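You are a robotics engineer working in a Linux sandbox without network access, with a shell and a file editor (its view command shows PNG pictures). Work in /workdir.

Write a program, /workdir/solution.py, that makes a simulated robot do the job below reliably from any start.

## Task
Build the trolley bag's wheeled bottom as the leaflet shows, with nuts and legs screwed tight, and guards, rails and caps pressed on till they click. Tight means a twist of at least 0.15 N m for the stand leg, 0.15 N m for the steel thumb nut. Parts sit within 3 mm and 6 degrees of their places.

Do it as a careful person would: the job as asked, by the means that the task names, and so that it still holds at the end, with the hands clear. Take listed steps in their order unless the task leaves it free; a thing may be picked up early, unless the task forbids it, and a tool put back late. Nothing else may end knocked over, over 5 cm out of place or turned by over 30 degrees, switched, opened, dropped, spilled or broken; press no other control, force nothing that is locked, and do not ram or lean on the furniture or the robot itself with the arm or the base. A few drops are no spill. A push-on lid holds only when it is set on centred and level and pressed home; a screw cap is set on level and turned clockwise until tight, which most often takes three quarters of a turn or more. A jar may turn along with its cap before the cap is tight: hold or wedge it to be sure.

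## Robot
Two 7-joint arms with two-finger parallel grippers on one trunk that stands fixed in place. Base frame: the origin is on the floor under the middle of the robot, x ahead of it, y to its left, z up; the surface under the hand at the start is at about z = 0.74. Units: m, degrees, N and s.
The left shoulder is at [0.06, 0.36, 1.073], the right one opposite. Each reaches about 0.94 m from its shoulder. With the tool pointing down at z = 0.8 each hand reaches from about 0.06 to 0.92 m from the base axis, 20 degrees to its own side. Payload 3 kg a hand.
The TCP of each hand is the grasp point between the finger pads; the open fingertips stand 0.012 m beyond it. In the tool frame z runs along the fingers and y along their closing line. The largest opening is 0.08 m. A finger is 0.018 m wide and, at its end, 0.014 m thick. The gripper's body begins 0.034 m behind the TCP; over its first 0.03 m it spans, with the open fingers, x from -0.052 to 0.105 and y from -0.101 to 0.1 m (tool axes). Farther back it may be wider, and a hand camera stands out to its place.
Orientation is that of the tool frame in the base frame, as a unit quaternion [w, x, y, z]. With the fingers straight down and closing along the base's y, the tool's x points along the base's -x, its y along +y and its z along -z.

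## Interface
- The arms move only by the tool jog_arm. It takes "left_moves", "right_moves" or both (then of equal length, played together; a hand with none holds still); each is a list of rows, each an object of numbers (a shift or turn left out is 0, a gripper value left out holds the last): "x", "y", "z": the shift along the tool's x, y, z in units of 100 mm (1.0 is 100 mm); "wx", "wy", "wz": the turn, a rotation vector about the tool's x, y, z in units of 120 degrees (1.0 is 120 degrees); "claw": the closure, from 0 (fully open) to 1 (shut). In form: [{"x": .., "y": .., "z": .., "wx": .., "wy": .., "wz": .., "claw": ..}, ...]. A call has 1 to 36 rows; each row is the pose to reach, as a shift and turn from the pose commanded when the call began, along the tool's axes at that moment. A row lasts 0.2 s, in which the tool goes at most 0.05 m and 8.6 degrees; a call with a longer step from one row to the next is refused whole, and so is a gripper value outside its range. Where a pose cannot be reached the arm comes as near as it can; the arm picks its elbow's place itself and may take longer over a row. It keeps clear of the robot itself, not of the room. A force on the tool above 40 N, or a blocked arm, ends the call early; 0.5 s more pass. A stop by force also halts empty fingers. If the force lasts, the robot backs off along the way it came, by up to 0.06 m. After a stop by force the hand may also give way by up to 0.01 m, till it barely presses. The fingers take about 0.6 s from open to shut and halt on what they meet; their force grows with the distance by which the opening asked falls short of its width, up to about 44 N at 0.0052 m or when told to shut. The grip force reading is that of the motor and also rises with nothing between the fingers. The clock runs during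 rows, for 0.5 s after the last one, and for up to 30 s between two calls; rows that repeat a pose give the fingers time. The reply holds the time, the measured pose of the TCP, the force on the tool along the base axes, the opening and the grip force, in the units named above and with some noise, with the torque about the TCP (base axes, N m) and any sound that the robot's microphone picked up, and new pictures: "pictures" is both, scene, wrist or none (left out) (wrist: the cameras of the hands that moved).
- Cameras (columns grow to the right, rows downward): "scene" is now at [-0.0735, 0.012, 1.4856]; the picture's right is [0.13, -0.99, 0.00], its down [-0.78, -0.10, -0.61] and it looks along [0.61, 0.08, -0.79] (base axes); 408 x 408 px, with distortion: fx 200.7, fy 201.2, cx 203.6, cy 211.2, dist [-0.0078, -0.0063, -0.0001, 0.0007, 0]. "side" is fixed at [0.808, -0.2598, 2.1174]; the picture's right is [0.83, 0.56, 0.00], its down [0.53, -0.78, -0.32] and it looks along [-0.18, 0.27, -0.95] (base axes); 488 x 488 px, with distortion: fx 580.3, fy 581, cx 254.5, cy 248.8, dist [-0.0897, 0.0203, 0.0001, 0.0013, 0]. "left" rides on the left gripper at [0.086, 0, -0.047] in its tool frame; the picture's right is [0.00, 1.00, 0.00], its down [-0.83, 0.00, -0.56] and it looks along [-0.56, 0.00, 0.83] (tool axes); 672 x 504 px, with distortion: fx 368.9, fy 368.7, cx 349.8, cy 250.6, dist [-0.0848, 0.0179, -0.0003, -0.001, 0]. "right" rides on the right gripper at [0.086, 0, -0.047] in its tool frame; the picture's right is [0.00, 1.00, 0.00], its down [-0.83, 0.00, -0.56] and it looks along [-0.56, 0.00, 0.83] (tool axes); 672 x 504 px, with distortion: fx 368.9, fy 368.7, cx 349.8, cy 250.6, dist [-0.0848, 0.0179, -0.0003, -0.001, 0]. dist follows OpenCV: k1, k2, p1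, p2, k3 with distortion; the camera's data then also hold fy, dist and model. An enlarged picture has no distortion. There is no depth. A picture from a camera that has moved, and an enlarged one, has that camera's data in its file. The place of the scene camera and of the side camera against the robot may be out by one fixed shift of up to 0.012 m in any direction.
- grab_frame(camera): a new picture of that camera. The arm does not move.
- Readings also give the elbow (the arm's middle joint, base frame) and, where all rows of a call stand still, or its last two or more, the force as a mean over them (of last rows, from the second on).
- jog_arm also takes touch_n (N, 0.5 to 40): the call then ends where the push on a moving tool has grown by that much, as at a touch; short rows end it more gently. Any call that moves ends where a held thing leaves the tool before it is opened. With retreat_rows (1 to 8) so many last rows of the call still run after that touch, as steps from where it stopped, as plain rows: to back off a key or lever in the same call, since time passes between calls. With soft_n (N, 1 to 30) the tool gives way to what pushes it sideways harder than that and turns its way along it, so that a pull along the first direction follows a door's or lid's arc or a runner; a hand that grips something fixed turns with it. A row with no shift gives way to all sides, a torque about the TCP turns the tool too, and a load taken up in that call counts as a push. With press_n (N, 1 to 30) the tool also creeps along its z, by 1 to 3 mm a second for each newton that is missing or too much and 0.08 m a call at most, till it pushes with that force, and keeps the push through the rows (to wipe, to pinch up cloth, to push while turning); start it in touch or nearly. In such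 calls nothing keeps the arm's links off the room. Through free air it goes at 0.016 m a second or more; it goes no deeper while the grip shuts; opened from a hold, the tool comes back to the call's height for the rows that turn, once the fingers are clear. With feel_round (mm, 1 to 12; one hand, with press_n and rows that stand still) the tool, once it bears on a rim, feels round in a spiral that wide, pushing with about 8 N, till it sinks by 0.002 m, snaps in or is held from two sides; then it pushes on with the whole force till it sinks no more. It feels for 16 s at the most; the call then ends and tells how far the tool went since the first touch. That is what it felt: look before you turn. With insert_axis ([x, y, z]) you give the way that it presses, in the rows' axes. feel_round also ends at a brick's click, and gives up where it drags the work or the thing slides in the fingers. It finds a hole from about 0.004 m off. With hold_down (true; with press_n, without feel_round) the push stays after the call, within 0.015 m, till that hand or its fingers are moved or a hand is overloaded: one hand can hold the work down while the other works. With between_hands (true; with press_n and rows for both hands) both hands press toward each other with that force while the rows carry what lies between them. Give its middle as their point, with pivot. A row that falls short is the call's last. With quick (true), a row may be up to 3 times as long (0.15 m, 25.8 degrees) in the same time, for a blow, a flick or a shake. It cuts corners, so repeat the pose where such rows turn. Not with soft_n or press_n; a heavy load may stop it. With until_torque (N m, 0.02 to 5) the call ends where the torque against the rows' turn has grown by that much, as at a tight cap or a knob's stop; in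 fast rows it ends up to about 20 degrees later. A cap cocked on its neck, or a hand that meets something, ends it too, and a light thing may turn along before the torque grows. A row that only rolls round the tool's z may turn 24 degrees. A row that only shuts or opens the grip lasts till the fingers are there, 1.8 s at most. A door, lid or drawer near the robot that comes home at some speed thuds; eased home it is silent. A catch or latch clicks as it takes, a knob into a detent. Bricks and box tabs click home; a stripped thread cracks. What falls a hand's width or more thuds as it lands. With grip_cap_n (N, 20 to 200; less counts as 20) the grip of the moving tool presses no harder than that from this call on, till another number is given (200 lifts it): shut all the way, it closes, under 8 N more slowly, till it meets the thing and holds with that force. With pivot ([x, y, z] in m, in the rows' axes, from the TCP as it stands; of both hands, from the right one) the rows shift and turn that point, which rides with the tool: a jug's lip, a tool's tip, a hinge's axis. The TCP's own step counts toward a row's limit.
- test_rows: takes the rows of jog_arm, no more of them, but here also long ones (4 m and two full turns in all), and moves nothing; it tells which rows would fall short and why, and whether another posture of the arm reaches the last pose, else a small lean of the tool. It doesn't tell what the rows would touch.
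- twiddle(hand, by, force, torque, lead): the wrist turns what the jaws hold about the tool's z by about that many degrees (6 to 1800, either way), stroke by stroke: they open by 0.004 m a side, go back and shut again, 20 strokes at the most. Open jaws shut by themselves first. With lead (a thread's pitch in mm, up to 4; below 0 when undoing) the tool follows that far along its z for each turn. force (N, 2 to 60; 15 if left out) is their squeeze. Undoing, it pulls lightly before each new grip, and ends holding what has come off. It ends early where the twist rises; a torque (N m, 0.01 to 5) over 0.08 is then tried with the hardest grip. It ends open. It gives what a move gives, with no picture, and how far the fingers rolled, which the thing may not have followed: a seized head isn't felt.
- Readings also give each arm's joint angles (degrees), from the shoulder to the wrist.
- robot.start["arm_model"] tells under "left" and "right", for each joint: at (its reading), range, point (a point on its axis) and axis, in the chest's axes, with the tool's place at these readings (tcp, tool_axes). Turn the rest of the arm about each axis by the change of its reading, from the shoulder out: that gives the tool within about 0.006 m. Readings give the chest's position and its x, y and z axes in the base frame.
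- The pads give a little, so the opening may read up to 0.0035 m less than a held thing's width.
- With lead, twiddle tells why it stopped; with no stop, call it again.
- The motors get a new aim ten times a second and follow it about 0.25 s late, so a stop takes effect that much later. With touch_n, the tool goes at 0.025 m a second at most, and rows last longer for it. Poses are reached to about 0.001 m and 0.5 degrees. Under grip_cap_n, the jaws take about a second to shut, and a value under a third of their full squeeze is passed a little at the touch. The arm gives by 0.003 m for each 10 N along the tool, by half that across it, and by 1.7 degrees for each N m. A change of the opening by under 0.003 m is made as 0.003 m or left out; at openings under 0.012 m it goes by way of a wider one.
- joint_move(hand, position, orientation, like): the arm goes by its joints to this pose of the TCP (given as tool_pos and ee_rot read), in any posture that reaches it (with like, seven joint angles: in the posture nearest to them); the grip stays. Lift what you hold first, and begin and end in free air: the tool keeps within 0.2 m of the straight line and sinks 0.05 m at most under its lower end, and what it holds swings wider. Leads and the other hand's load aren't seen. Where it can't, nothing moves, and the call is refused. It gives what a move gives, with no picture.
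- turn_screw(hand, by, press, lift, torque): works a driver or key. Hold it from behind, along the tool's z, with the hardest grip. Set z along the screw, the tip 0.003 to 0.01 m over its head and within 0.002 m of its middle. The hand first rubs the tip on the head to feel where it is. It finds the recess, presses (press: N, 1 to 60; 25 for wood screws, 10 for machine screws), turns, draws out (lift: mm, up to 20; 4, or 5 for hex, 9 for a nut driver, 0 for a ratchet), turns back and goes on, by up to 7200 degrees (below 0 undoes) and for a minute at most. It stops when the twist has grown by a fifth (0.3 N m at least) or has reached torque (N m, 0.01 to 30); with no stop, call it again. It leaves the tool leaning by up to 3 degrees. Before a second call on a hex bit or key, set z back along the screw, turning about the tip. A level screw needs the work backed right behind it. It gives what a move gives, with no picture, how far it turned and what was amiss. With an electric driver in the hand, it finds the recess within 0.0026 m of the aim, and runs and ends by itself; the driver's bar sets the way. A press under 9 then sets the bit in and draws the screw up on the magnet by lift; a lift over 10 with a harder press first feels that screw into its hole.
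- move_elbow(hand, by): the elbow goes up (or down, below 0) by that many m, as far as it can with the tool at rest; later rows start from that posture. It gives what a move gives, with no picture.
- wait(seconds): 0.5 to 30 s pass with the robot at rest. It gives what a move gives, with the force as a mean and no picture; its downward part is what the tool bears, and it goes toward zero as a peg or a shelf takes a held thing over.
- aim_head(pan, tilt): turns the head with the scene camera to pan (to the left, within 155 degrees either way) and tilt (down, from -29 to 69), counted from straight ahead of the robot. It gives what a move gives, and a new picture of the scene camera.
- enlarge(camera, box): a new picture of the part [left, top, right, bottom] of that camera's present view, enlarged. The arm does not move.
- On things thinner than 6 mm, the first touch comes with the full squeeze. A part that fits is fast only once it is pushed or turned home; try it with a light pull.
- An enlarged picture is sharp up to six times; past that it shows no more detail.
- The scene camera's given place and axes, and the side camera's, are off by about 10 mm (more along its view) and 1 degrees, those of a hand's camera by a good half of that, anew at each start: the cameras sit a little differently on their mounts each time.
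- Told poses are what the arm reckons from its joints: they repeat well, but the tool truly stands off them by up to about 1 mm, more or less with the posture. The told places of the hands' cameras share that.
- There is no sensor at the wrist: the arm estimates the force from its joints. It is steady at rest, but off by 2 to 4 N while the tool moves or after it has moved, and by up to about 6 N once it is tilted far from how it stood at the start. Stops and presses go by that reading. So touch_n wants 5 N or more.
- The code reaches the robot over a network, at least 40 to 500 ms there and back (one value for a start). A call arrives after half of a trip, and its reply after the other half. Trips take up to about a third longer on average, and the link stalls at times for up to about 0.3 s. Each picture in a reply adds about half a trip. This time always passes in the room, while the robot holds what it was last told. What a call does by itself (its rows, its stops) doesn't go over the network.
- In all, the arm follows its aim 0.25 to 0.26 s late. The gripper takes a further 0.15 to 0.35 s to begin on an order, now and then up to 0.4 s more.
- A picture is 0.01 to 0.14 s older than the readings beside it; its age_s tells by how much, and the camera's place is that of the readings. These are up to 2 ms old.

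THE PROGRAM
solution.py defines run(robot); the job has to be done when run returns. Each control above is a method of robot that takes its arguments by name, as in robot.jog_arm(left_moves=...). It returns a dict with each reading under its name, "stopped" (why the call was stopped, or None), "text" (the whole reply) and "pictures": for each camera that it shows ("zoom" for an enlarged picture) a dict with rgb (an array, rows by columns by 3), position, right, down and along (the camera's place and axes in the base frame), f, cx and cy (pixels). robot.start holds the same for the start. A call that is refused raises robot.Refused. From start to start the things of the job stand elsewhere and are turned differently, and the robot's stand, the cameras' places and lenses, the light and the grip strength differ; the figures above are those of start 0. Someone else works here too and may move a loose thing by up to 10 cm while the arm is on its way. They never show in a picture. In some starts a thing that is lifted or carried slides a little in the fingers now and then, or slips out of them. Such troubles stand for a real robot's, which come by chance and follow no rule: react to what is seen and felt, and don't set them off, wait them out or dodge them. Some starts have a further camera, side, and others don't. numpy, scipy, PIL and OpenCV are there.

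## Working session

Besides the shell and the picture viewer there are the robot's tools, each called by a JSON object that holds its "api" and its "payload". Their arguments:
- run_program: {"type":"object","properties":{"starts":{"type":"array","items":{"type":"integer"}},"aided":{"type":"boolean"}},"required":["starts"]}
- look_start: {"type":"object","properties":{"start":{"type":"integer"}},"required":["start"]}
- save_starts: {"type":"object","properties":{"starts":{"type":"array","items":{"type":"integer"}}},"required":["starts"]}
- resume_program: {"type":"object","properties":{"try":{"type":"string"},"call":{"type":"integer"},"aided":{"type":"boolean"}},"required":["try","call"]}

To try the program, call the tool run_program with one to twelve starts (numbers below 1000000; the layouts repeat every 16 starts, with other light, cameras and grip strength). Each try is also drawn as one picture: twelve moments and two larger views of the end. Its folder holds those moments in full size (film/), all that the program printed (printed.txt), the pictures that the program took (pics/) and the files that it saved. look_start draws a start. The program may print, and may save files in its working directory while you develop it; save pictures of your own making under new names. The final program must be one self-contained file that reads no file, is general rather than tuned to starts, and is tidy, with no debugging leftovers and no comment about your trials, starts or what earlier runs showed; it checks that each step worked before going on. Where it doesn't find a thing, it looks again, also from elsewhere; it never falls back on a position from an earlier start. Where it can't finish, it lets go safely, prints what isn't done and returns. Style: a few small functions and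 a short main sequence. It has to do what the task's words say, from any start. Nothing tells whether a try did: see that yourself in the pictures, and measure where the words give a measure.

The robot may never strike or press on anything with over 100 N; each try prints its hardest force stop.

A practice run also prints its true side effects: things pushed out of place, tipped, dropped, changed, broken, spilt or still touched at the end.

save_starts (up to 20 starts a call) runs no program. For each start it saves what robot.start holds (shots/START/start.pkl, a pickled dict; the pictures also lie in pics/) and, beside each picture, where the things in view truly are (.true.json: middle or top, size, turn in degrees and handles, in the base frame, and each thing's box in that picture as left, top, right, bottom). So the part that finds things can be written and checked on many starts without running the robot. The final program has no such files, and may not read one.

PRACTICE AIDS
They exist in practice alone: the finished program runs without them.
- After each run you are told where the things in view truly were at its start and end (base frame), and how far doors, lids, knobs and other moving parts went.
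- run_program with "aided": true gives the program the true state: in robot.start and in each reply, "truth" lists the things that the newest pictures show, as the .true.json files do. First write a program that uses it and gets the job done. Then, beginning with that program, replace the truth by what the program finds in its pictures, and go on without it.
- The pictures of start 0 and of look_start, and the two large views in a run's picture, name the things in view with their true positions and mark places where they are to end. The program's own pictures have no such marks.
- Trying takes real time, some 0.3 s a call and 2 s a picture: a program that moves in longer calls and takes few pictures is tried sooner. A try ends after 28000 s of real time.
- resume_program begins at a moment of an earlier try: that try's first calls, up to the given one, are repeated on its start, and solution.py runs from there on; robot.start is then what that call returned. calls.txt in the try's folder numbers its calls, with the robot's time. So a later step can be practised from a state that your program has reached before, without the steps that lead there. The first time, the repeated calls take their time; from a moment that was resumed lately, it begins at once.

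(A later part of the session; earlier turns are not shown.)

```bash
cd /workdir && cat src/d_motion.py src/e_plan.py
```

```text
# ---------------------------------------------------------------- moving

class Trouble(Exception):
    """A step has failed; it may be tried again after a new look."""


def tool_pose(position, yaw, pitch=0, roll=0):
    return shift(*position) @ turn("z", yaw) @ turn("y", pitch) @ turn("x", roll) @ DOWN


class Arm:
    """One arm with its hand camera. Poses are in the bench's axes, which calibration ties to the arm's own."""

    def __init__(self, robot, side):
        self.robot, self.side = robot, side
        self.sign = 1 if side == "left" else -1
        self.shoulder = np.array([0.06, 0.36 * self.sign, 1.073])
        self.reading = robot.start
        self.frame, self.sag, self.mount_error = np.eye(4), np.eye(4), np.eye(4)
        self.white, self.other, self.parked, self.clicked = None, None, False, False

    def read(self, name):
        return self.reading[f"{self.side}_{name}"]

    @property
    def pose(self):
        T = shift(*self.read("tool_pos"))
        T[:3, :3] = Rotation.from_quat(np.roll(self.read("ee_rot"), -1)).as_matrix()
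        return self.sag @ self.frame @ T

    @property
    def opening(self):
        return self.read("grip_width")

    def holds(self, width):
        """Whether the shut fingers stand as on a thing of this width in mm."""
        return abs(self.opening / MM - width + 0.8) < 2.2

    def bearing(self, point):
        return np.degrees(np.arctan2(point[..., 1] - self.shoulder[1], point[..., 0] - self.shoulder[0]))

    def angles(self, T):
        """Yaw, pitch and roll of tool poses, the yaw counted within the wrist's range."""
        yaw, pitch, roll = np.degrees([np.arctan2(-T[..., 1, 0], -T[..., 0, 0]), np.arcsin(T[..., 2, 0]),
                                       np.arctan2(T[..., 2, 1], -T[..., 2, 2])])
        middle = self.bearing(T[..., :3, 3]) - 45 * self.sign
        return np.array([middle + (yaw - middle + 180) % 360 - 180, pitch, roll])

    def wrist(self, T, upward=1):
        """The middle of the wrist at tool poses; it stands out from the tool's axis toward the shoulder."""
        axis = T[..., :3, 2]
        top = T[..., :3, 3] - 0.207 * axis
        way = (self.shoulder - top) * (1, 1, upward)
        return top + 0.088 * unit(way - np.sum(way * axis, -1, keepdims=True) * axis)

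    def strain(self, T):
        """How awkward tool poses are: 0 is easy, and over 1 is out of reach."""
        stretch = norm(self.wrist(T) - self.shoulder, axis=-1)
        spin = abs(self.angles(T)[0] - self.bearing(T[..., :3, 3]) + 45 * self.sign)
        spin = spin + (angle(T[..., :3, 2], (0, 0, -1)) - 10).clip(0, 40)
        return np.max([(stretch - 0.66) / 0.048, (0.3 - stretch) / 0.1, (spin - 110) / 45], 0).clip(0)

    def rows(self, poses):
        rows = []
        for T in poses:
            v = untwist(inv(self.pose) @ T)
            rows.append(dict(zip(("x", "y", "z", "wx", "wy", "wz"), [*v[:3] * 10, *np.degrees(v[3:]) / 120])))
        return rows

    def call(self, control, **arguments):
        self.reading = {**self.reading, **control(**arguments)}
        self.clicked |= any(sound in self.reading["text"].partition("heard")[2] for sound in ("snap", "click"))

    def jog(self, rows, **options):
        """Plays rows and returns why they were stopped, or None."""
        self.call(self.robot.jog_arm, **{f"{self.side}_moves": rows}, **options)
        note(self, rows, options)  #DEV
        return self.reading["stopped"]

    def line(self, start, end, step=0.045):
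        """Poses from start to end, near enough to one another to serve as rows."""
        a, b = np.r_[start[:3, 3], self.angles(start)], np.r_[end[:3, 3], self.angles(end)]
        n = int(max(norm(b[:3] - a[:3]) / step, np.abs(b[3:] - a[3:]).sum() / 8)) + 1
        return [tool_pose(p[:3], *p[3:]) for p in np.linspace(a, b, n + 1)[1:]]

    def go(self, *corners, step=0.045, **options):
        """Moves along straight lines through the corners."""
        path = [T for a, b in zip((self.pose, *corners), corners) for T in self.line(a, b, step)]
        for k in range(0, len(path), 21):
            stopped = self.jog(self.rows(path[k:k + 21]), **options)
            if stopped:
                return stopped
        return None

    def settle(self, T):
        """Takes up what a move has left undone; the arm moves in whole mm along the base's axes."""
        for _ in range(3):
            miss = (T[:3, 3] - self.pose[:3, 3]) / MM
            step = np.where(abs(miss) > 0.6, np.rint(miss), 0) * MM
            aim = (T if norm(untwist(inv(self.pose) @ T)[3:]) > 0.01 else self.pose).copy()
            aim[:3, 3] = self.pose[:3, 3] + step
            if np.allclose(aim, self.pose) or self.go(aim):
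                break
        return norm(self.pose[:3, 3] - T[:3, 3]) < 2 * MM

    def travel(self, T, height):
        """Goes up to the height, across, and down to T, once the other arm is out of the way."""
        self.other.park()
        self.parked = False
        if self.go(*(shift(z=max(0, height - S[2, 3])) @ S for S in (self.pose, T)), T):
            raise Trouble(f"the {self.side} arm was stopped on its way")

    def grip(self, opening):
        self.jog([{"claw": float(np.clip(1 - opening / 0.08, 0, 1))}])

    def look(self, screens=()):
        """A new picture. The camera's told place is steadier than the tool's, so the tool's is tied to it."""
        self.call(self.robot.grab_frame, camera=self.side)
        view = View(self.reading["pictures"][self.side])
        view.told = self.frame @ view.told
        view.pose = view.told @ self.mount_error
        view.tool = view.told @ inv(CAMERA)
        self.sag = shift(*view.tool[:3, 3] - self.pose[:3, 3]) @ self.sag
        view.screens = [(fingers(self.opening, 4 if self.white is None else 0.5), view.tool), *screens]
        keep(self, view)  #DEV
        return view

    def vantage(self, target, distance, pitch=25, swing=0):
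        """An easy tool pose from which the camera sees the target, from about as steeply as asked, or None."""
        poses = []
        for less, more in product((0, 12, 25, 40), (0, 30, -30)):
            T = tool_pose((0, 0, 0), self.bearing(target) + swing + more, pitch - less)
            poses.append(shift(*target - apply(T @ CAMERA, (0, -0.12 * distance, distance))) @ T)
        return min(poses, key=lambda T: max(self.strain(T), 0.7))

    def park(self):
        if not self.parked:
            self.go(shift(z=max(0, 0.93 - self.pose[2, 3])) @ self.pose, tool_pose((0.36, 0.56 * self.sign, 1.0), 20 * self.sign))
            self.parked = True


# ---------------------------------------------------------------- planning

STOP_COST = 10
EDGE_SPOTS = [(x, k * (145 - d)) for k in (1, -1) for d in (15, 19) for x in (-42, -50)]
EDGE_SPOTS += [(d - 105, y) for d in (15, 19) for y in (-70, 0, 70)]
SPOTS = EDGE_SPOTS + [(x, y) for x in (-6, 60) for y in (0, 50, -50)] + [(-150, y) for y in (0, 50, -50, 100, -100)]


@dataclass(eq=False)
class Grasp:
    tool: np.ndarray  # the tool's pose in the part's axes
    width: float
    cost: float


@dataclass(eq=False)
class Move:
    """An arm takes a part and puts it at a goal, given in the base's axes; that is its seat if the move is final."""
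    arm: Arm
    grasp: Grasp
    spin: np.ndarray  # the turn of the part onto itself that brings it under the grasp
    goal: np.ndarray
    final: bool
    stroke: float = 0  # how far the hand can turn the part on its seat


@lru_cache(maxsize=None)
def grasps(kind):
    """The grasps for a kind. A leaning finger grips with its lower corner, and at the upper end of the part."""
    found, upright, middle = [], turn("x", -kind.rests[0]), kind.shape.middle[2] / MM
    leans = range(-min(kind.lean, 170), kind.lean + 1, 10)
    rolls = (0, 5, -5) if kind.lean < 90 and not kind.round else (0,)
    for (n, (z, yaw, width, over)), lean, roll in product(enumerate(kind.holds), leans, rolls):
        height = middle + (z - middle) * np.clip(2 * np.cos(np.radians(lean)), -1, 1)
        corner = 5 * np.sin(np.radians(2 * lean)) * (height < 10)
        tool = upright @ shift(z=height * MM) @ turn("z", yaw) @ turn("y", lean) @ turn("x", roll) @ DOWN
        depths = [(over, 0), (0.6 * over, 1.2), (0.2 * over, 2.4)] + [(3.3 - z, 7)] * (3.3 < z < 7 and lean % 180 == 0)
        found += [Grasp(tool @ shift(corner * MM, 0, (depth + width / 2 * abs(np.radians(roll)) - 12) * MM),
                        width, cost + 3 * n + 2 * abs(roll)) for depth, cost in depths]
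    return found


def spins(kind):
    """The turns that leave a part looking the same and standing the same way."""
    stance = turn("x", kind.rests[0])
    step = 15 if kind.round and kind.rests[0] == 0 else 180
    return np.array([inv(stance) @ turn("z", a) @ stance for a in range(0, 360, step)])


class Planner:
    """Chooses arms and grasps for one part among the other things on the bench; later attempts choose more freely."""

    def __init__(self, arms, bench, part, attempt=0):
        self.arms, self.bench, self.kind = arms, bench, part.kind
        self.grasps, self.spins = grasps(part.kind), spins(part.kind)
        self.grasp_costs = np.array([g.cost for g in self.grasps])
        self.whim = lambda shape, rng=np.random.default_rng(attempt): min(attempt, 4) * rng.random(shape)
        heights = bench.heights(without=part).astype(np.float32)
        self.margins = [(cv2.dilate(heights, disc(m * CELL)), cost) for m, cost in ((0, 5), (1, 1.5), (3, 0))]
        self.wrist_floor = cv2.dilate(heights, np.ones((61, 61))) + 0.07

    def crowding(self, tools, width):
        """What it costs that the hand comes near things at these poses; infinite where it touches them."""
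        costs, i = np.full(len(tools), np.inf), np.arange(len(tools))
        tools = tools.astype(np.float32)
        points = hand_points(width) @ tools[:, :3, :3].transpose(0, 2, 1) + tools[:, None, :3, 3]
        for heights, cost in self.margins:
            i = i[(points[i, :, 2] - heights[cells(points[i])]).min(1) > 0.6 * MM]
            costs[i] = cost
        return costs

    def effort(self, arm, tools):
        """What it costs an arm to stand at these poses and to rise from them; infinite where it cannot."""
        strain, wrist = np.maximum(arm.strain(tools), arm.strain(shift(z=0.08) @ tools)), arm.wrist(tools, upward=0)
        cost = 3 * strain ** 2 + abs(arm.angles(tools)[0] - arm.bearing(tools[:, :3, 3])) / 120
        return np.where((strain <= 1) & (wrist[:, 2] > self.wrist_floor[cells(wrist)]), cost, np.inf)

    def costs(self, poses, lean_cost=lambda lean: lean / 15, steepest=64):
        """The cost of holding the part at each pose with each arm and each grasp."""
        costs = np.full((len(poses), len(self.arms), len(self.grasps)), np.inf)
        for g, grasp in enumerate(self.grasps):
            tools = poses @ grasp.tool
            lean = angle(tools[:, :3, 2], (0, 0, -1))
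            i = np.flatnonzero((lean < steepest) & (abs(tools[:, 2, 1]) < 0.62))
            costs[i, :, g] = np.transpose([self.effort(arm, tools[i]) + lean_cost(lean[i]) for arm in self.arms])
            i = i[costs[i, :, g].min(1) < np.inf]
            costs[i, :, g] += self.crowding(tools[i], grasp.width)[:, None]
        return costs + self.whim(costs.shape)

    def mountings(self, seat):
        """The costs at the seat by (stroke, spin, arm, grasp), and those strokes."""
        poses = shift(z=self.kind.drop * MM) @ seat @ self.spins
        if self.kind.finish != "screw":
            return self.costs(poses, lambda lean: lean / 6, 41)[None], [0]
        costs, steps = self.costs(poses, lambda lean: lean ** 2 / 14, 21), np.arange(3, 11)
        return np.array([np.max([np.roll(costs, k, 0) for k in range(n + 1)], 0) + 12 / n for n in steps]), 15 * steps

    def stands(self):
        """The ways to lay the part on a free and flat spot, each as the list of poses that look the same."""
        shape, ground, found = self.kind.shape, self.bench.ground(), []
        firm = grown(self.bench.on_mat(), -20 * MM)
        lowest, highest = cv2.erode(ground * firm, disc(3 * CELL)), self.margins[-1][0]
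        for spot, roll in product(SPOTS, self.kind.rests[:3 if self.kind.lean > 60 else 1]):
            x, y, _ = apply(self.bench.base, np.array([*spot, 0]) * MM)
            z = ground[cells((x, y))]
            for yaw in range(0, 360 if roll % 180 else 1 if self.kind.round else 180, 15):
                poses = resting(shape, roll, heading(self.bench.base) + yaw, x, y, z) @ self.spins
                under = cells(apply(poses[0], shape.points))
                if highest[under].max() - lowest[under].min() < MM:
                    found.append(poses[abs(poses[:, 2, 1]) < 0.01] if len(poses) > 2 else poses)
        return found

    def next_move(self, pose, seat):
        """The first move on the cheapest way from a pose to the seat, or None."""
        picks, (mountings, strokes) = self.costs(pose @ self.spins), self.mountings(seat)
        start, finish = picks.min(0) + self.grasp_costs, mountings.min((0, 1)) + 2 * self.grasp_costs
        onward = finish
        stands = self.stands() if (start + finish).min() > start.min() + finish.min() + STOP_COST else []
        if stands:
            places = np.split(self.costs(np.concatenate(stands)), np.cumsum([len(s) for s in stands])[:-1])
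            rests = np.array([p.min(0) for p in places])
            for _ in range(3):
                stops = rests + STOP_COST + (rests + self.grasp_costs + onward).min((1, 2), keepdims=True)
                onward = np.minimum(finish, stops.min(0))
        a, g = np.unravel_index((start + onward).argmin(), start.shape)
        log("cost", round((start + onward)[a, g], 1), "direct", round((start + finish).min(), 1), "start", round(start.min(), 1), "finish", round(finish.min(), 1), len(stands))  #DEV
        if start[a, g] + onward[a, g] == np.inf:
            return None
        pick = self.arms[a], self.grasps[g], self.spins[picks[:, a, g].argmin()]
        if onward[a, g] < finish[a, g]:
            n = stops[:, a, g].argmin()
            return Move(*pick, inv(self.bench.base) @ stands[n][places[n][:, a, g].argmin()], False)
        k, s = np.unravel_index(mountings[..., a, g].argmin(), mountings.shape[:2])
        return Move(*pick, inv(self.bench.base) @ seat @ self.spins[s], True, strokes[k])
```

```bash
cd /workdir && cat src/f_job.py src/z_dev.py build.py
```

```text
# ---------------------------------------------------------------- getting ready

ATTEMPTS = 4


def floor(bench, poses, load=()):
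    """The height of the hand that clears everything at these poses; load: points of a held part, in the tool's axes."""
    points = np.vstack([hand_points(80), *load])
    heights = cv2.dilate(bench.heights(), disc(12 * MM))
    return 0.02 + max((heights[cells(p)] - p[:, 2]).max() for p in (apply(T, points) - (0, 0, T[2, 3]) for T in poses))


def fly(arm, bench, T, load=()):
    """Goes to T, no higher than it takes to clear everything."""
    arm.travel(T, min(1.05, floor(bench, [arm.pose, *arm.line(arm.pose, T, 0.02)], load)))


def look_at(arm, bench, target, distance, pitch):
    """A view of the target, taken with open fingers from a place clear of everything."""
    T = arm.vantage(target, distance, pitch)
    fly(arm, bench, shift(z=max(0, floor(bench, [T]) - T[2, 3])) @ T)
    if arm.opening < 0.079:
        arm.grip(0.08)
    return arm.look()


def nearest(arms, point):
    return min(arms, key=lambda arm: norm(arm.shoulder - point))


def locate_base(arm):
    """Looks for the base from high up, from one place after another."""
    for x, y, swing in ((0.58, 0, 0), (0.62, 0.1, 40), (0.55, -0.1, -40), (0.72, 0, 0), (0.45, 0, 0)):
        arm.travel(arm.vantage(np.array([x, y, TABLE]), 0.55, 20, swing), 1.0)
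        view = arm.look()
        base = find_base(view, mat_colour(view))
        if base is not None:
            return base
    raise Trouble("the base is not to be seen")


def calibrate(arm, base):
    """Measures how the arm's camera is mounted, and returns the base's pose as this arm sees it."""
    for attempt in range(3):
        TAG[0] = "cal"  #DEV
        base = locate_base(arm) if attempt or base is None else base
        views = []
        for distance, pitch, swing in ((0.3, 25, 0), (0.3, 25, -70), (0.19, 10, 70), (0.24, -15, 0)):
            target = base[:3, 3] + (-0.02, 0.02 * arm.sign, 0)
            arm.travel(arm.vantage(target, distance, pitch, swing * arm.sign), 0.88)
            views.append(arm.look())
        error, base = hand_eye(views, base)
        for view in views:
            view.pose = view.told @ error
        log("cal", arm.side, untwist(error).round(4), base[:3, 3].round(4), [round(v.agreement(BASE, base)[0], 2) for v in views])  #DEV
        if min(support(view, BASE, base) for view in views) > 0.5:
            arm.mount_error, arm.white = error, mat_colour(views[0])
            return base
    raise Trouble(f"the {arm.side} camera could not be calibrated")


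def survey(arm, bench, attempt=0):
    """Views of the bench on the arm's side; each attempt looks from other places."""
    TAG[0] = "survey"  #DEV
    views = []
    offset = 0.025 * min(attempt, 3) * np.array([np.cos(2.4 * attempt), np.sin(2.4 * attempt)])
    spots = [(0.1, 0.02), (0.09, 0.3), (-0.1, 0.3)] + [(-0.12, 0.05)] * (attempt > 0) + [(0, 0.5)] * (attempt > 1)
    for x, y in spots + offset:
        views.append(look_at(arm, bench, bench.base[:3, 3] + (x, y * arm.sign, -0.02), 0.36, 25))
        bench.colours(views[-1], arm.white)
    return views


def get_ready(arms):
    """Calibrates both cameras on the base and takes stock of the bench."""
    bench, views = None, []
    for arm in arms:
        base = calibrate(arm, bench and bench.base)
        bench = bench or Bench(base)
        arm.frame = shift(*(bench.base - base)[:3, 3].clip(-6 * MM, 6 * MM))
        views += [(view, arm.white) for view in survey(arm, bench)]
    for view, white in views:
        bench.notice(view, white)
    log([(p.kind.name, round(p.trust, 2), round(tilt(p.kind, p.pose))) for p in bench.loose])  #DEV
    return bench


def find_base_again(arm, bench):
    TAG[0] = "base again"  #DEV
    for _ in range(3):
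        if bench.follow_base(look_at(arm, bench, bench.base[:3, 3], 0.3, 25)):
            return
        base = locate_base(arm)
        bench.put_base(min(base, base @ turn("z", 180), key=lambda T: norm(T - bench.base)))
    raise Trouble("the base cannot be made out")


def look_round(arms, bench, attempt):
    """Finds the loose parts anew."""
    for arm in sorted(arms, key=lambda arm: arm.parked):
        for view in survey(arm, bench, attempt):
            bench.notice(view, arm.white)
    log([(p.kind.name, round(p.trust, 2), round(tilt(p.kind, p.pose))) for p in bench.loose])  #DEV


# ---------------------------------------------------------------- taking and setting

def settled(kind, T):
    """A measured pose, set exactly level where it is so within what the pictures can tell."""
    stance = turn("x", kind.rests[0])
    if kind.name == "nut" and T[2, 2] < 0:
        T = T @ about(kind.shape.middle, turn("x", 180))
    T = tidied(kind, T)
    if kind.name == "wheel":
        T = T if T[2, 1] > 0 else T @ turn("z", 180)
    level = levelled(T @ inv(stance)) @ stance
    level = shift(*apply(T, kind.shape.middle) - apply(level, kind.shape.middle)) @ level
    return level if abs(apply(T - level, kind.shape.corners)[:, 2]).max() < 2.3 * MM else T


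def measure(bench, part, views):
    """Fits a part's pose to several views, all of which have to show it there; it may also lie rolled over."""
    views, shape = [view.behind(bench.near(part)) for view in views], part.shape
    rolls = [0] + [180] * (180 in part.kind.rests) + [90, 270] * (shape is RAIL)
    starts = [part.pose @ about(shape.middle, turn("x", roll)) for roll in rolls]
    fits = [Part(part.kind, fit(shape, T, views, (3, 3, 3, 5, 5, 5), WIDE[2:])) for T in starts]
    pose = max(fits, key=lambda p: merit(p, views)).pose
    part.trust = min(support(view, shape, pose) for view in views)
    log("measure", part.kind.name, (apply(pose, shape.middle) * 1e3).round(1), round(tilt(part.kind, settled(part.kind, pose)), 1), round(tilt(part.kind, tidied(part.kind, pose)), 1), [round(support(v, shape, pose), 2) for v in views], [round(merit(p, views)) for p in fits])  #DEV
    record("measure", part.kind, pose, views)  #DEV
    if part.trust < 0.42:
        bench.loose.remove(part)
        raise Trouble(f"the {part.kind.name} is not where it was seen")
    part.pose = settled(part.kind, pose)


def inspect(arm, bench, part):
    """Looks at a part from close by and from two sides; returns it as now seen, and the views."""
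    TAG[0] = "inspect " + part.kind.name  #DEV
    views = [look_at(arm, bench, part.middle, 0.2, 22)]
    bench.notice(views[0], arm.white)
    found = [p for p in bench.loose if p.kind is part.kind and norm(p.middle - part.middle) < 0.03]
    if not found:
        raise Trouble(f"the {part.kind.name} is no longer where it was")
    part = min(found, key=lambda p: norm(p.middle - part.middle))
    views.append(look_at(arm, bench, part.middle, 0.17, -8))
    measure(bench, part, views)
    return part, views


def above(tool, by):
    """A tool pose drawn back upward, square to the fingers' closing line."""
    return shift(*by * unit(np.array([0, 0, 1]) - tool[2, 1] * tool[:3, 1])) @ tool


def approach(arms, bench, part, seat, attempt):
    """Brings a hand over a part, having measured it; returns the part and its next move."""
    arm = nearest(arms, part.middle)
    part, views = inspect(arm, bench, part)
    for _ in range(3):
        planned = part.pose
        move = Planner(arms, bench, part, attempt).next_move(planned, bench.base @ seat.pose)
        if not move:
            raise Trouble(f"there is no way to bring the {part.kind.name} to its place")
        log("plan", move.arm.side, move.final, move.arm.angles(planned @ move.spin @ move.grasp.tool).round(), move.arm.angles(bench.base @ move.goal @ move.grasp.tool).round(), (move.goal[:3, 3] * 1e3).round(), round(tilt(part.kind, move.goal)), move.grasp.cost, move.stroke)  #DEV
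        if move.arm is not arm:
            arm, views = move.arm, [look_at(move.arm, bench, part.middle, 0.2, 15)]
        tool = planned @ move.spin @ move.grasp.tool
        fly(arm, bench, above(tool, 0.05))
        TAG[0] = "over " + part.kind.name  #DEV
        views.append(arm.look())
        measure(bench, part, views)
        move.spin = min(spins(part.kind), key=lambda s: norm(part.pose @ s @ move.grasp.tool - tool))
        if norm(untwist(inv(tool) @ part.pose @ move.spin @ move.grasp.tool)[3:]) < np.radians(10):
            return part, move
    raise Trouble(f"the {part.kind.name} cannot be made out")


def close_on(arm, tool, width):
    """Lets the open fingers down to a pose and shuts them on a thing of this width in mm."""
    if abs(arm.opening / MM - width - 7) > 2:
        arm.grip((width + 7) * MM)
    arm.go(above(tool, 0.024))
    arm.settle(above(tool, 0.024))
    arm.go(tool, step=4 * MM, touch_n=9)
    if norm(arm.pose[:3, 3] - tool[:3, 3]) > 2.5 * MM:
        raise Trouble("the fingers do not get down to the part")
    miss = untwist(inv(arm.pose) @ tool)
    arm.grip(0)
    log("taken", round(arm.opening / MM - width, 1), (miss * (1e3, 1e3, 1e3, 57, 57, 57)).round(1))  #DEV
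    if not arm.holds(width):
        raise Trouble("the fingers have missed the part")
    return miss


def release(arm, width):
    """Opens the fingers just enough, and rises."""
    arm.grip(max(width * MM, arm.opening * (arm.opening > (width + 8) * MM)) + 7 * MM)
    clear = above(arm.pose, 0.035)
    arm.go(clear)
    if arm.pose[2, 3] < clear[2, 3] - 3 * MM:
        arm.go(clear)


def in_hand(view, kind, held):
    """A held part's pose in the tool's axes, measured again. Small shifts along the line of sight count less."""
    expected = view.tool @ held
    starts = [expected, view.slide(kind.shape, expected, 30, view.tool[:3, 1])]
    pose, share = best_fit(kind.shape, starts, view, (1.5, 0.3, 1.5, 0.6, 2, 0.3), axes=view.tool)
    slip = untwist(inv(view.tool) @ pose @ inv(held))
    record("hover", kind, pose, [view])  #DEV
    log("held", kind.name, (slip * (1e3, 1e3, 1e3, 57, 57, 57)).round(1), np.round(view.agreement(kind.shape, pose), 2))  #DEV
    if share < 0.4 or norm(slip[:3]) > 5 * MM or norm(slip[3:]) > np.radians(10):
        raise Trouble(f"the {kind.name} has slipped in the fingers")
    return shift(-0.6 * slip[0].clip(-MM, MM)) @ twist(slip) @ held


def hover(bench, kind, move, held):
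    """Carries a part to above its goal and looks again at both; returns how it is held, and where it has to go."""
    arm = move.arm
    arm.go(above(arm.pose, 0.02))
    fly(arm, bench, shift(z=(kind.lead + 22) * MM) @ bench.base @ move.goal @ inv(held), apply(held, kind.shape.points))
    TAG[0] = "hover " + kind.name  #DEV
    view = arm.look()
    held = in_hand(view, kind, held)
    view = view.behind([(kind.shape, view.tool @ held)])
    if not bench.follow_base(view) and move.final:
        raise Trouble("the base has moved")
    goal = bench.base @ move.goal
    for shape, cradle in bench.built():
        if shape is CRADLE and norm((cradle - goal)[:2, 3]) < 5 * MM:
            seen = view.behind([(s, T) for s, T in bench.built() if s in (NUT, WHEEL)])
            host = fit(CRADLE, cradle, [seen], (0.5, 0.5, 0.2, 0.05, 0.05, 0.5))
            log("host", (untwist(inv(cradle) @ host) * (1e3, 1e3, 1e3, 57, 57, 57)).round(1), np.round(seen.agreement(CRADLE, host), 2))  #DEV
            goal = host @ inv(cradle) @ goal
    return held, goal


def lower(arm, tool, lead):
    """Lets the hand down to a pose, from lead mm above it, till it bears; returns by how many mm it falls short."""
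    start = shift(z=(lead + 3) * MM) @ tool
    arm.go(start)
    arm.settle(start)
    arm.go(shift(z=tool[2, 3] - arm.pose[2, 3] - 4 * MM) @ arm.pose, step=1.5 * MM, touch_n=7)
    log("lowered", ((arm.pose[:3, 3] - tool[:3, 3]) * 1e3).round(1))  #DEV
    return (arm.pose[2, 3] - tool[2, 3]) / MM


def push(arm, force, **options):
    """Pushes straight down for a moment."""
    arm.jog([{"z": 0}] * 6, press_n=force, insert_axis=(-arm.pose[2, :3]).tolist(), **options)


def set_on(bench, kind, move, held):
    """Lowers a held part to its goal, feeling for the pins where it has to; returns the part's pose."""
    play = {"screw": kind.lead + 2, "click": 3}.get(move.final and kind.finish, 2.5 + kind.drop)
    for _ in range(3):
        held, place = hover(bench, kind, move, held)
        tool = place @ inv(held)
        short = lower(move.arm, tool, kind.lead)
        if short > play and move.final and kind.finish != "screw":
            push(move.arm, 12, feel_round=3)
            short = (move.arm.pose[2, 3] - tool[2, 3]) / MM
            log("felt", ((move.arm.pose[:3, 3] - tool[:3, 3]) * 1e3).round(1))  #DEV
        if short <= play or move.arm.clicked:
            return place
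    raise Trouble(f"the {kind.name} does not go down to its place")


def put_back(arm, bench, part, tool):
    """Sets a held part down where the hand, at this pose, took it."""
    arm.go(above(arm.pose, 0.02))
    fly(arm, bench, shift(z=0.03) @ tool, apply(inv(tool) @ part.pose, part.shape.points))
    lower(arm, tool, 20)
    bench.loose.append(part)


# ---------------------------------------------------------------- fastening

def swing(tool, axis, degrees):
    """A tool pose turned clockwise about the upright axis through a point, or about its own z if that is all but it."""
    if angle(tool[:3, 2], (0, 0, -1)) < 2.5:
        return tool @ turn("z", degrees)
    return about(axis, turn("z", -degrees)) @ tool


def stroke_poses(tool, axis, stroke):
    steps = int(np.ceil(stroke / (20 if angle(tool[:3, 2], (0, 0, -1)) < 2.5 else 8.4)))
    return [swing(tool, axis, a) for a in np.linspace(0, stroke, steps + 1)]


def wind(move, axis):
    """Makes as many strokes as one call holds, bearing down on the way there; True where the twist stopped it."""
    there = stroke_poses(move.arm.pose, axis, move.stroke)
    rows = move.arm.rows([shift(z=-2 * MM) @ T for T in (*there, there[-1])] + there[::-1] + there[:1])
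    rows[len(there)]["claw"], rows[-1]["claw"] = 1 - (move.grasp.width + 6) / 80, 1
    return bool(move.arm.jog(rows * (36 // len(rows)), until_torque=0.25))


def tighten(bench, seat, move, axis):
    """Turns on in small steps. The part is tight once it forces the fingers apart or takes the base along."""
    arm, idle = move.arm, move.arm.read("wrist_torque")[2]

    def base_heading():
        bench.follow_base(arm.look([(seat.shape, bench.base @ seat.pose)]))
        return heading(bench.base)

    TAG[0] = "tighten"  #DEV
    arm.jog(arm.rows([shift(z=-2 * MM) @ arm.pose]))
    start, narrowest = base_heading(), arm.opening
    trace = []  #DEV
    for step in range(1, int(min(move.stroke, 60) / 3) + 1):
        arm.jog(arm.rows([swing(arm.pose, axis, 3)]))
        narrowest = min(narrowest, arm.opening)
        trace.append(f"{(arm.read('wrist_torque')[2] - idle) * 100:.0f}/{arm.opening * 1e4 % 100:.0f}")  #DEV
        if arm.opening > narrowest + 0.15 * MM:
            log("tight by opening", *trace)  #DEV
            return True
        if (step % 4 == 0 or arm.read("wrist_torque")[2] > idle + 0.2) and (start - base_heading() + 180) % 360 > 181.3:
            log("tight by base", round(start - heading(bench.base), 1), *trace)  #DEV
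            return True
    log("not tight", round(start - heading(bench.base), 1), *trace)  #DEV
    return False


def screw(bench, seat, move):
    """Turns a part that stands on its thread till it is tight, and looks at it between the turns."""
    arm, width, gaps, wound, stopped = move.arm, move.grasp.width, [], False, False
    while len(gaps) < 30:
        TAG[0] = "screw"  #DEV
        gaps.append(bench.gap(seat, arm.look()))
        if gaps[-1] is None:
            raise Trouble(f"the {seat.kind.name} is not on its thread")
        place = bench.base @ move.goal
        try:
            close_on(arm, shift(z=1.5 * MM) @ place @ move.grasp.tool, width)
            wound = not (wound and gaps[-1] < (3 if stopped else 1.3))
            if wound:
                stopped = any(wind(move, place[:3, 3]) for _ in range(int(np.clip(gaps[-1] / 1.2, 1, 3))))
            elif tighten(bench, seat, move, place[:3, 3]):
                return
        finally:
            release(arm, width)
    raise Trouble(f"the {seat.kind.name} does not get tight")


def press(arm):
    """Presses a held part down, harder and harder, till it clicks."""
    for force in (15, 22, 30):
        if not arm.clicked:
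            push(arm, force)
            log("pressed", force, arm.clicked, (arm.pose[:3, 3] * 1e3).round(1))  #DEV
    if not arm.clicked:
        raise Trouble("the part does not click home")


# ---------------------------------------------------------------- the job

def transfer(bench, part, seat, move):
    """Carries out a move and lets go; on its seat the part is first pressed home or started on its thread."""
    arm, kind, grasp = move.arm, part.kind, move.grasp
    try:
        miss = close_on(arm, part.pose @ move.spin @ grasp.tool, grasp.width)
        bench.loose.remove(part)
        origin, arm.clicked = arm.pose, False
        try:
            place = set_on(bench, kind, move, twist(miss * (1, 0, 1, 0, 1, 0)) @ inv(grasp.tool))
        except Trouble:
            if arm.opening > 4 * MM:
                put_back(arm, bench, part, origin)
            raise
        if move.final and kind.finish == "screw":
            arm.jog(arm.rows(stroke_poses(shift(z=-MM) @ arm.pose, place[:3, 3], move.stroke)), until_torque=0.35)
        if move.final and kind.finish == "click":
            press(arm)
            seat.fast = True
    finally:
        release(arm, grasp.width)
    return Part(kind, place)


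def bring(arms, bench, seat, attempt):
    """Brings a loose part to its seat, by way of other places where it has to be turned over or passed on."""
    alike = [p for p in bench.loose if p.kind is seat.kind]
    if not alike:
        raise Trouble(f"no {seat.kind.name} is to be seen")
    alike.sort(key=lambda p: -p.trust - 0.2 * (norm(p.middle - bench.base[:3, 3]) < 0.17))
    part = alike[attempt // 2 % len(alike)]
    for _ in range(7):
        part, move = approach(arms, bench, part, seat, attempt)
        part = transfer(bench, part, seat, move)
        if move.final:
            return move
        bench.loose.append(part)
    raise Trouble(f"the {seat.kind.name} does not stay upright")


def resume(arms, bench, seat, attempt):
    """Takes stock after a failed step; returns a move for going on where the part is on its seat, else None."""
    arm = nearest(arms, (bench.base @ seat.pose)[:3, 3])
    find_base_again(arm, bench)
    TAG[0] = "seat"  #DEV
    view = look_at(arm, bench, apply(bench.base @ seat.pose, seat.shape.middle), 0.17, 15 * (attempt % 3))
    gap, place = bench.gap(seat, view), bench.base @ seat.pose
    there = gap is not None and {"screw": True, "click": False, "": gap < 2.5}[seat.kind.finish]
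    if not (there or seat.fast):
        bench.notice_stray(seat, view)
        return look_round(arms, bench, attempt)
    bench.loose = [p for p in bench.loose if norm(p.middle - apply(place, seat.shape.middle)) > 0.015]
    move = Planner(arms, bench, seat, attempt).next_move(place, place)
    if not (move and move.final):
        raise Trouble(f"there is no way to get at the {seat.kind.name}")
    fly(move.arm, bench, above(bench.base @ move.goal @ move.grasp.tool, 0.04), apply(inv(move.grasp.tool), seat.shape.points))
    return move


def mount(arms, bench, seat, attempt):
    """Puts a part on its seat and fastens it; it counts as mounted only where it is then seen there."""
    move = attempt and resume(arms, bench, seat, attempt) or bring(arms, bench, seat, attempt)
    if seat.kind.finish == "screw" and not seat.fast:
        screw(bench, seat, move)
        seat.fast = True
    TAG[0] = "check " + seat.kind.name  #DEV
    gap = bench.gap(seat, move.arm.look())
    if gap is None or gap > 2.5:
        seat.fast &= seat.kind.finish == "click"
        raise Trouble(f"the {seat.kind.name} does not sit in its place")
    bench.mounted.append(seat)


def within_reach(arms, bench):
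    """The base's pose, drawn toward the robot as far as it takes for an upright hand to reach every nut."""
    for pull in np.arange(0, 0.08, 0.005):
        base = shift(-pull) @ bench.base
        tools = np.array([tool_pose(apply(base, np.array([x, y, 20]) * MM), 0) for x, y in CRADLE_STUDS])
        if np.min([arm.strain(tools) for arm in arms], 0).max() < 0.75:
            break
    return base


def slide_base(arms, bench, target, attempt):
    """Draws the base across the mat by one of its cradles, unless it is near the target already."""
    def arrived():
        return norm((bench.base - target)[:3, 3]) < 12 * MM and abs(heading(inv(target) @ bench.base)) < 10

    if attempt:
        find_base_again(min(arms, key=lambda arm: arm.parked), bench)
    if arrived():
        return
    TAG[0] = "slide"  #DEV
    grips = [p.pose @ shift(z=0.028) @ DOWN for p in bench.mounted if p.shape is CRADLE]
    arm, grip = min(product(arms, grips), key=lambda c: c[0].strain(np.array([bench.base, target]) @ c[1]).max())
    fly(arm, bench, above(bench.base @ grip, 0.05))
    if not bench.follow_base(arm.look()):
        raise Trouble("the base has moved")
    try:
        close_on(arm, bench.base @ grip, 45)
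        arm.go(shift(z=arm.pose[2, 3] - (target @ grip)[2, 3]) @ target @ grip, step=4 * MM, touch_n=15)
        bench.put_base(arm.pose @ inv(grip))
    finally:
        release(arm, 45)
    find_base_again(arm, bench)
    if not arrived():
        raise Trouble("the base does not slide into place")


def persist(step, *arguments):
    """Carries out a step, and begins it again where it fails."""
    for attempt in range(ATTEMPTS):
        try:
            return step(*arguments, attempt)
        except Trouble as trouble:
            print(f"Trying again: {trouble}.")
            log("TROUBLE", trouble)  #DEV
    return log("GIVING UP")  #DEV
    raise Trouble("a step keeps failing")


def build(arms, bench, todo):
    """Mounts the parts in the leaflet's order. For the screwing, the base is drawn within reach if need be."""
    home = bench.base
    home = HOME.setdefault(0, home)  #DEV
    while todo:
        dump(20 - len(todo), arms, bench, home=home)  #DEV
        kind = todo[0].kind
        if kind.name == "nut" and bench.missing(kind) == 4:
            persist(slide_base, arms, bench, within_reach(arms, bench))
        if kind.name == "wheel" and bench.missing(kind) == 2:
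            persist(slide_base, arms, bench, home)
        persist(mount, arms, bench, todo[0])
        todo.pop(0)


def run(robot):
    arms = [Arm(robot, "right"), Arm(robot, "left")]
    arms[0].other, arms[1].other = arms[::-1]
    todo = leaflet()
    try:
        build(arms, get_ready(arms), todo)
    except (Trouble, robot.Refused) as trouble:
        print(f"Stopped, as {trouble}. Not done: {', '.join(seat.kind.name for seat in todo)}.")
    for arm in arms:
        arm.park()

def overlay(v,items,sc=2,crop=None,gain=1.3):
    im=cv2.resize((255*(v.rgb[...,::-1]/255.)**(1/gain)).astype(np.uint8),None,fx=sc,fy=sc,interpolation=cv2.INTER_CUBIC)
    allp=[np.zeros((0,2))]
    for sh,T,*txt in items:
        uv=(v.outline(sh,T)[1]+0.5)*sc-0.5; allp.append(uv)
        for p in uv: cv2.circle(im,(int(p[0]*16),int(p[1]*16)),10,(0,255,255),-1,cv2.LINE_AA,4)
        if txt and len(uv): cv2.putText(im,txt[0],tuple(int(a) for a in uv.min(0)),0,0.45,(255,255,255),1)
    a=np.vstack(allp)
    if crop is not None and len(a):
        lo=np.maximum(a.min(0)-crop,0).astype(int); hi=(a.max(0)+crop).astype(int)
        im=im[lo[1]:hi[1],lo[0]:hi[0]]
    return im

import pickle as _pk
np.set_printoptions(suppress=True,linewidth=200,legacy='1.25')
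LOG=[]; SHOTS=[0]; TAG=['']; HOME={}
def log(*a):
    with open('log.txt','a') as f: print(*a,file=f)
def note(arm,rows,options):
    r=arm.reading
    extra=[l[:260] for l in r['text'].split('\n') if l and not l.startswith(('left_','right_','left j','right j','chest','head','time'))]
    log('   .',r['time_s'],arm.side[0],len(rows),options or '',(arm.pose[:3,3]*1e3).round(1),arm.angles(arm.pose).round(1),arm.read('contact_force'),arm.read('wrist_torque')[2],arm.opening,*extra)
def keep(arm,view):
    SHOTS[0]+=1; p=dict(arm.reading['pictures'][arm.side]); p.update(side=arm.side,frame=arm.frame,mount_error=arm.mount_error,tool=arm.pose,opening=arm.opening,white=arm.white,tag=TAG[0])
    view.n=SHOTS[0]; _pk.dump(p,open(f'p{SHOTS[0]:03d}.pkl','wb')); log('   picture',SHOTS[0],TAG[0])
def reload(path):
    p=_pk.load(open(path,'rb')); v=View(p); v.told=p['frame']@v.told; v.pose=v.told@p['mount_error']; v.tool=p['tool']; v.opening=p['opening']; v.p=p
    return v

def dump(name,arms,bench,**more):
    d=dict(arms={a.side:(a.frame,a.sag,a.mount_error,a.white,a.parked) for a in arms},base=bench.base,mat=np.packbits(bench.mat),board=np.packbits(bench.board),
      loose=[(p.kind.name,p.pose,p.trust) for p in bench.loose],mounted=[(p.kind.name,p.pose,p.trust) for p in bench.mounted],time=max(a.reading['time_s'] for a in arms),**more)
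    _pk.dump(d,open(f'state_{name}.pkl','wb')); log('STATE',name,d['time'])
def restore(d,robot):
    arms=[Arm(robot,s) for s in ('right','left')]; arms[0].other,arms[1].other=arms[::-1]
    for a in arms: a.frame,a.sag,a.mount_error,a.white,a.parked=d['arms'][a.side]
    b=Bench(d['base']); b.mat,b.board=(np.unpackbits(d[k])[:b.mat.size].reshape(b.mat.shape)>0 for k in('mat','board'))
    b.loose,b.mounted=([Part(KINDS[n],T,t) for n,T,t in d[k]] for k in('loose','mounted'))
    return arms,b
NAMES={id(k.shape):n for n,k in {**KINDS,'base':SHELL}.items()}
def record(what,kind,pose,views):
    with open('obs.pkl','ab') as f: _pk.dump((what,kind.name,pose,[(v.n,[(NAMES[id(s)],T) for s,T in v.screens if id(s) in NAMES]) for v in views]),f)
def observations(run):
    out=[]
    with open(f'/workdir/runs/{run}/obs.pkl','rb') as f:
        while f.peek(1): out.append(_pk.load(f))
    return out
def revive(run,n,screens=()):
    v=reload(f'/workdir/runs/{run}/p{n:03d}.pkl'); v.n=n; v.screens=[(fingers(v.opening,.5),v.told@inv(CAMERA))]+[({**KINDS,'base':SHELL}[k].shape,T) for k,T in screens]; return v
import glob,sys,re
final='final' in sys.argv
names=sorted(glob.glob('/workdir/src/[a-y]_*.py'))+([] if final else sorted(glob.glob('/workdir/src/z_*.py')))
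text=''.join(open(f).read() for f in names)
extra=[a for a in sys.argv[1:] if a.endswith('.py')]
if final: text=''.join(l for l in text.splitlines(True) if '#DEV' not in l).rstrip()+'\n'
else: open('/workdir/sol.py','w').write(text)
for e in extra: text+=open(e).read()
open('/workdir/solution.py','w').write(text)
```

```bash
cd /workdir && cat t27.py; cat sl.sh; cat dl.sh; cat rs.py; cat show.py; cat ov.py; cat t28.py
```

```text
from sol import *
import pickle,time,sys
class R: start={}
import sol
sol.log=lambda *a:print('     ',*a)
def chain(arms,b,part,seat):
    for k in range(5):
        t=time.time(); m=Planner(arms,b,part).next_move(part.pose,b.base@seat.pose)
        if not m: print('   NONE'); return
        T0=part.pose@m.spin@m.grasp.tool; m.goal=b.base@m.goal; T1=m.goal@m.grasp.tool
        print('  ',m.arm.side,m.final,'pick',m.arm.angles(T0).round(),'place',m.arm.angles(T1).round(),(apply(inv(b.base)@m.goal,part.shape.middle)*1e3).round(),'tilt',round(tilt(part.kind,m.goal)),'gc',round(m.grasp.cost,1),m.stroke,'%.1fs'%(time.time()-t))
        if m.final: return
        part.pose=settled(part.kind,m.goal)
if __name__=='__main__':
  for run,st in [a.split(':') for a in sys.argv[1:]]:
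    d=pickle.load(open(f'runs/018_start{run}/state_{st}.pkl','rb')); seat=leaflet()[int(st)]
    n=sum(p[0]==seat.kind.name and p[2]>.5 for p in d['loose'])
    for i in range(n):
        arms,b=restore(d,R)
        part=[p for p in b.loose if p.kind is seat.kind and p.trust>.5][i]
        part.pose=settled(part.kind,part.pose); print(run,st,part.kind.name,(part.middle*1e3).round(),round(tilt(part.kind,part.pose)))
        chain(arms,b,part,seat)
#!/bin/bash
# summary of a log: sl.sh run_dir [from-pattern]
grep -v '^   \. \|^   picture' runs/$1/log.txt | cut -c1-${2:-200}
#!/bin/bash
# dl.sh RUN from_time to_time : detailed log
awk -v a=$2 -v b=$3 '$1=="."{t=$2} t>=a&&t<=b' runs/$1/log.txt | sed 's/the commanded pose.*//; s/stopped in row/STOP/; s/(\(right\|left\) hand): //; s/by as much as was asked.*//' | cut -c1-${4:-190}
# rs.py run state  -> builds a solution that resumes from that state, prints the call number
import sys,pickle,os
run,name=sys.argv[1:3]
d=pickle.load(open(f'runs/{run}/state_{name}.pkl','rb'))
calls=[l.split() for l in open(f'runs/{run}/calls.txt')]
n=max(int(c[0]) for c in calls if float(c[1])<=d['time']+0.051)
open('e0.py','w').write(f'''
def run(robot):
    d=_pk.load(open('/workdir/runs/{run}/state_{name}.pkl','rb')); arms,bench=restore(d,robot); HOME[0]=d.get('home',bench.base)
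    class Todo(list):
        def __bool__(self): return len(self)>20-{sys.argv[3] if len(sys.argv)>3 else 20}
    todo=Todo(leaflet()[{name}:]); build(arms,bench,todo); dump(20-len(todo),arms,bench,home=HOME[0])
    for arm in arms: arm.park()
''')
os.system('python3 build.py e0.py'); print(run,n)
from sol import *
import sys,glob
# show.py run n1 n2 ... [scale]
run=sys.argv[1]; ns=[int(a) for a in sys.argv[2:] if a.isdigit()]
sc=float(next((a for a in sys.argv[2:] if '.' in a),0.75)); ims=[]
for n in ns:
    v=reload(f'runs/{run}/p{n:03d}.pkl'); im=cv2.resize((255*(v.rgb[...,::-1]/255.)**(1/1.2)).astype(np.uint8),None,fx=sc,fy=sc,interpolation=cv2.INTER_AREA if sc<1 else cv2.INTER_CUBIC)
    cv2.putText(im,f"{n} {v.p['tag']}",(4,14),0,.5,(0,255,255)); ims.append(im)
c=min(len(ims),max(1,int(1600//ims[0].shape[1])))
while len(ims)%c: ims.append(ims[0]*0)
cv2.imwrite('v/a.png',np.vstack([np.hstack(ims[k:k+c]) for k in range(0,len(ims),c)]))
# ov.py RUN what name [n-th ...] : overlays of recorded observations
from sol import *
import sys
run,name=sys.argv[1:3]; want=[int(a) for a in sys.argv[3:]]
ims=[]; done=set()
for what,nm,pose,vs in observations(run)[::-1]:
    if nm!=name: continue
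    for n,s in vs:
        if n in want and n not in done:
            done.add(n); v=revive(run,n,s); im=overlay(v,[({**KINDS,'base':SHELL}[nm].shape,pose)],sc=3,crop=60,gain=2.0); k=min(530/im.shape[1],450/im.shape[0]); im=cv2.resize(im,None,fx=k,fy=k)
            im=np.pad(im,((0,452-im.shape[0]),(0,532-im.shape[1]),(0,0))); cv2.putText(im,f'{n} {what}',(4,14),0,.5,(0,255,0)); ims.append((n,im))
ims=[i for _,i in sorted(ims,key=lambda t:t[0])]
while len(ims)%3: ims.append(ims[0]*0)
cv2.imwrite('v/a.png',np.vstack([np.hstack(ims[k:k+3]) for k in range(0,len(ims),3)]))
from sol import *
import pickle,sys
class R: start={}
ims=[]
for a in sys.argv[1:]:
    run,st=a.split(':')
    d=pickle.load(open(f'runs/{run}/state_{st}.pkl','rb')); arms,b=restore(d,R)
    print([(p.kind.name,round(p.trust,2),(apply(inv(b.base),p.middle)*1e3).round()[:2].tolist()) for p in b.loose])
    h=b.heights(); im=cv2.applyColorMap((np.sqrt(((h-TABLE)/0.15).clip(0,1))*255).astype(np.uint8),cv2.COLORMAP_TURBO)
    im[~b.on_mat()]//=2
    i,j=cells(b.base[:3,3]); im=im[max(0,i-190):i+260,max(0,j-380):j+380][::-1,::-1]; ims.append(np.pad(im,((0,450-im.shape[0]),(0,760-im.shape[1]),(0,0))))
while len(ims)%2: ims.append(ims[0]*0)
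cv2.imwrite('v/a.png',np.vstack([np.hstack(ims[k:k+2]) for k in range(0,len(ims),2)]))
```

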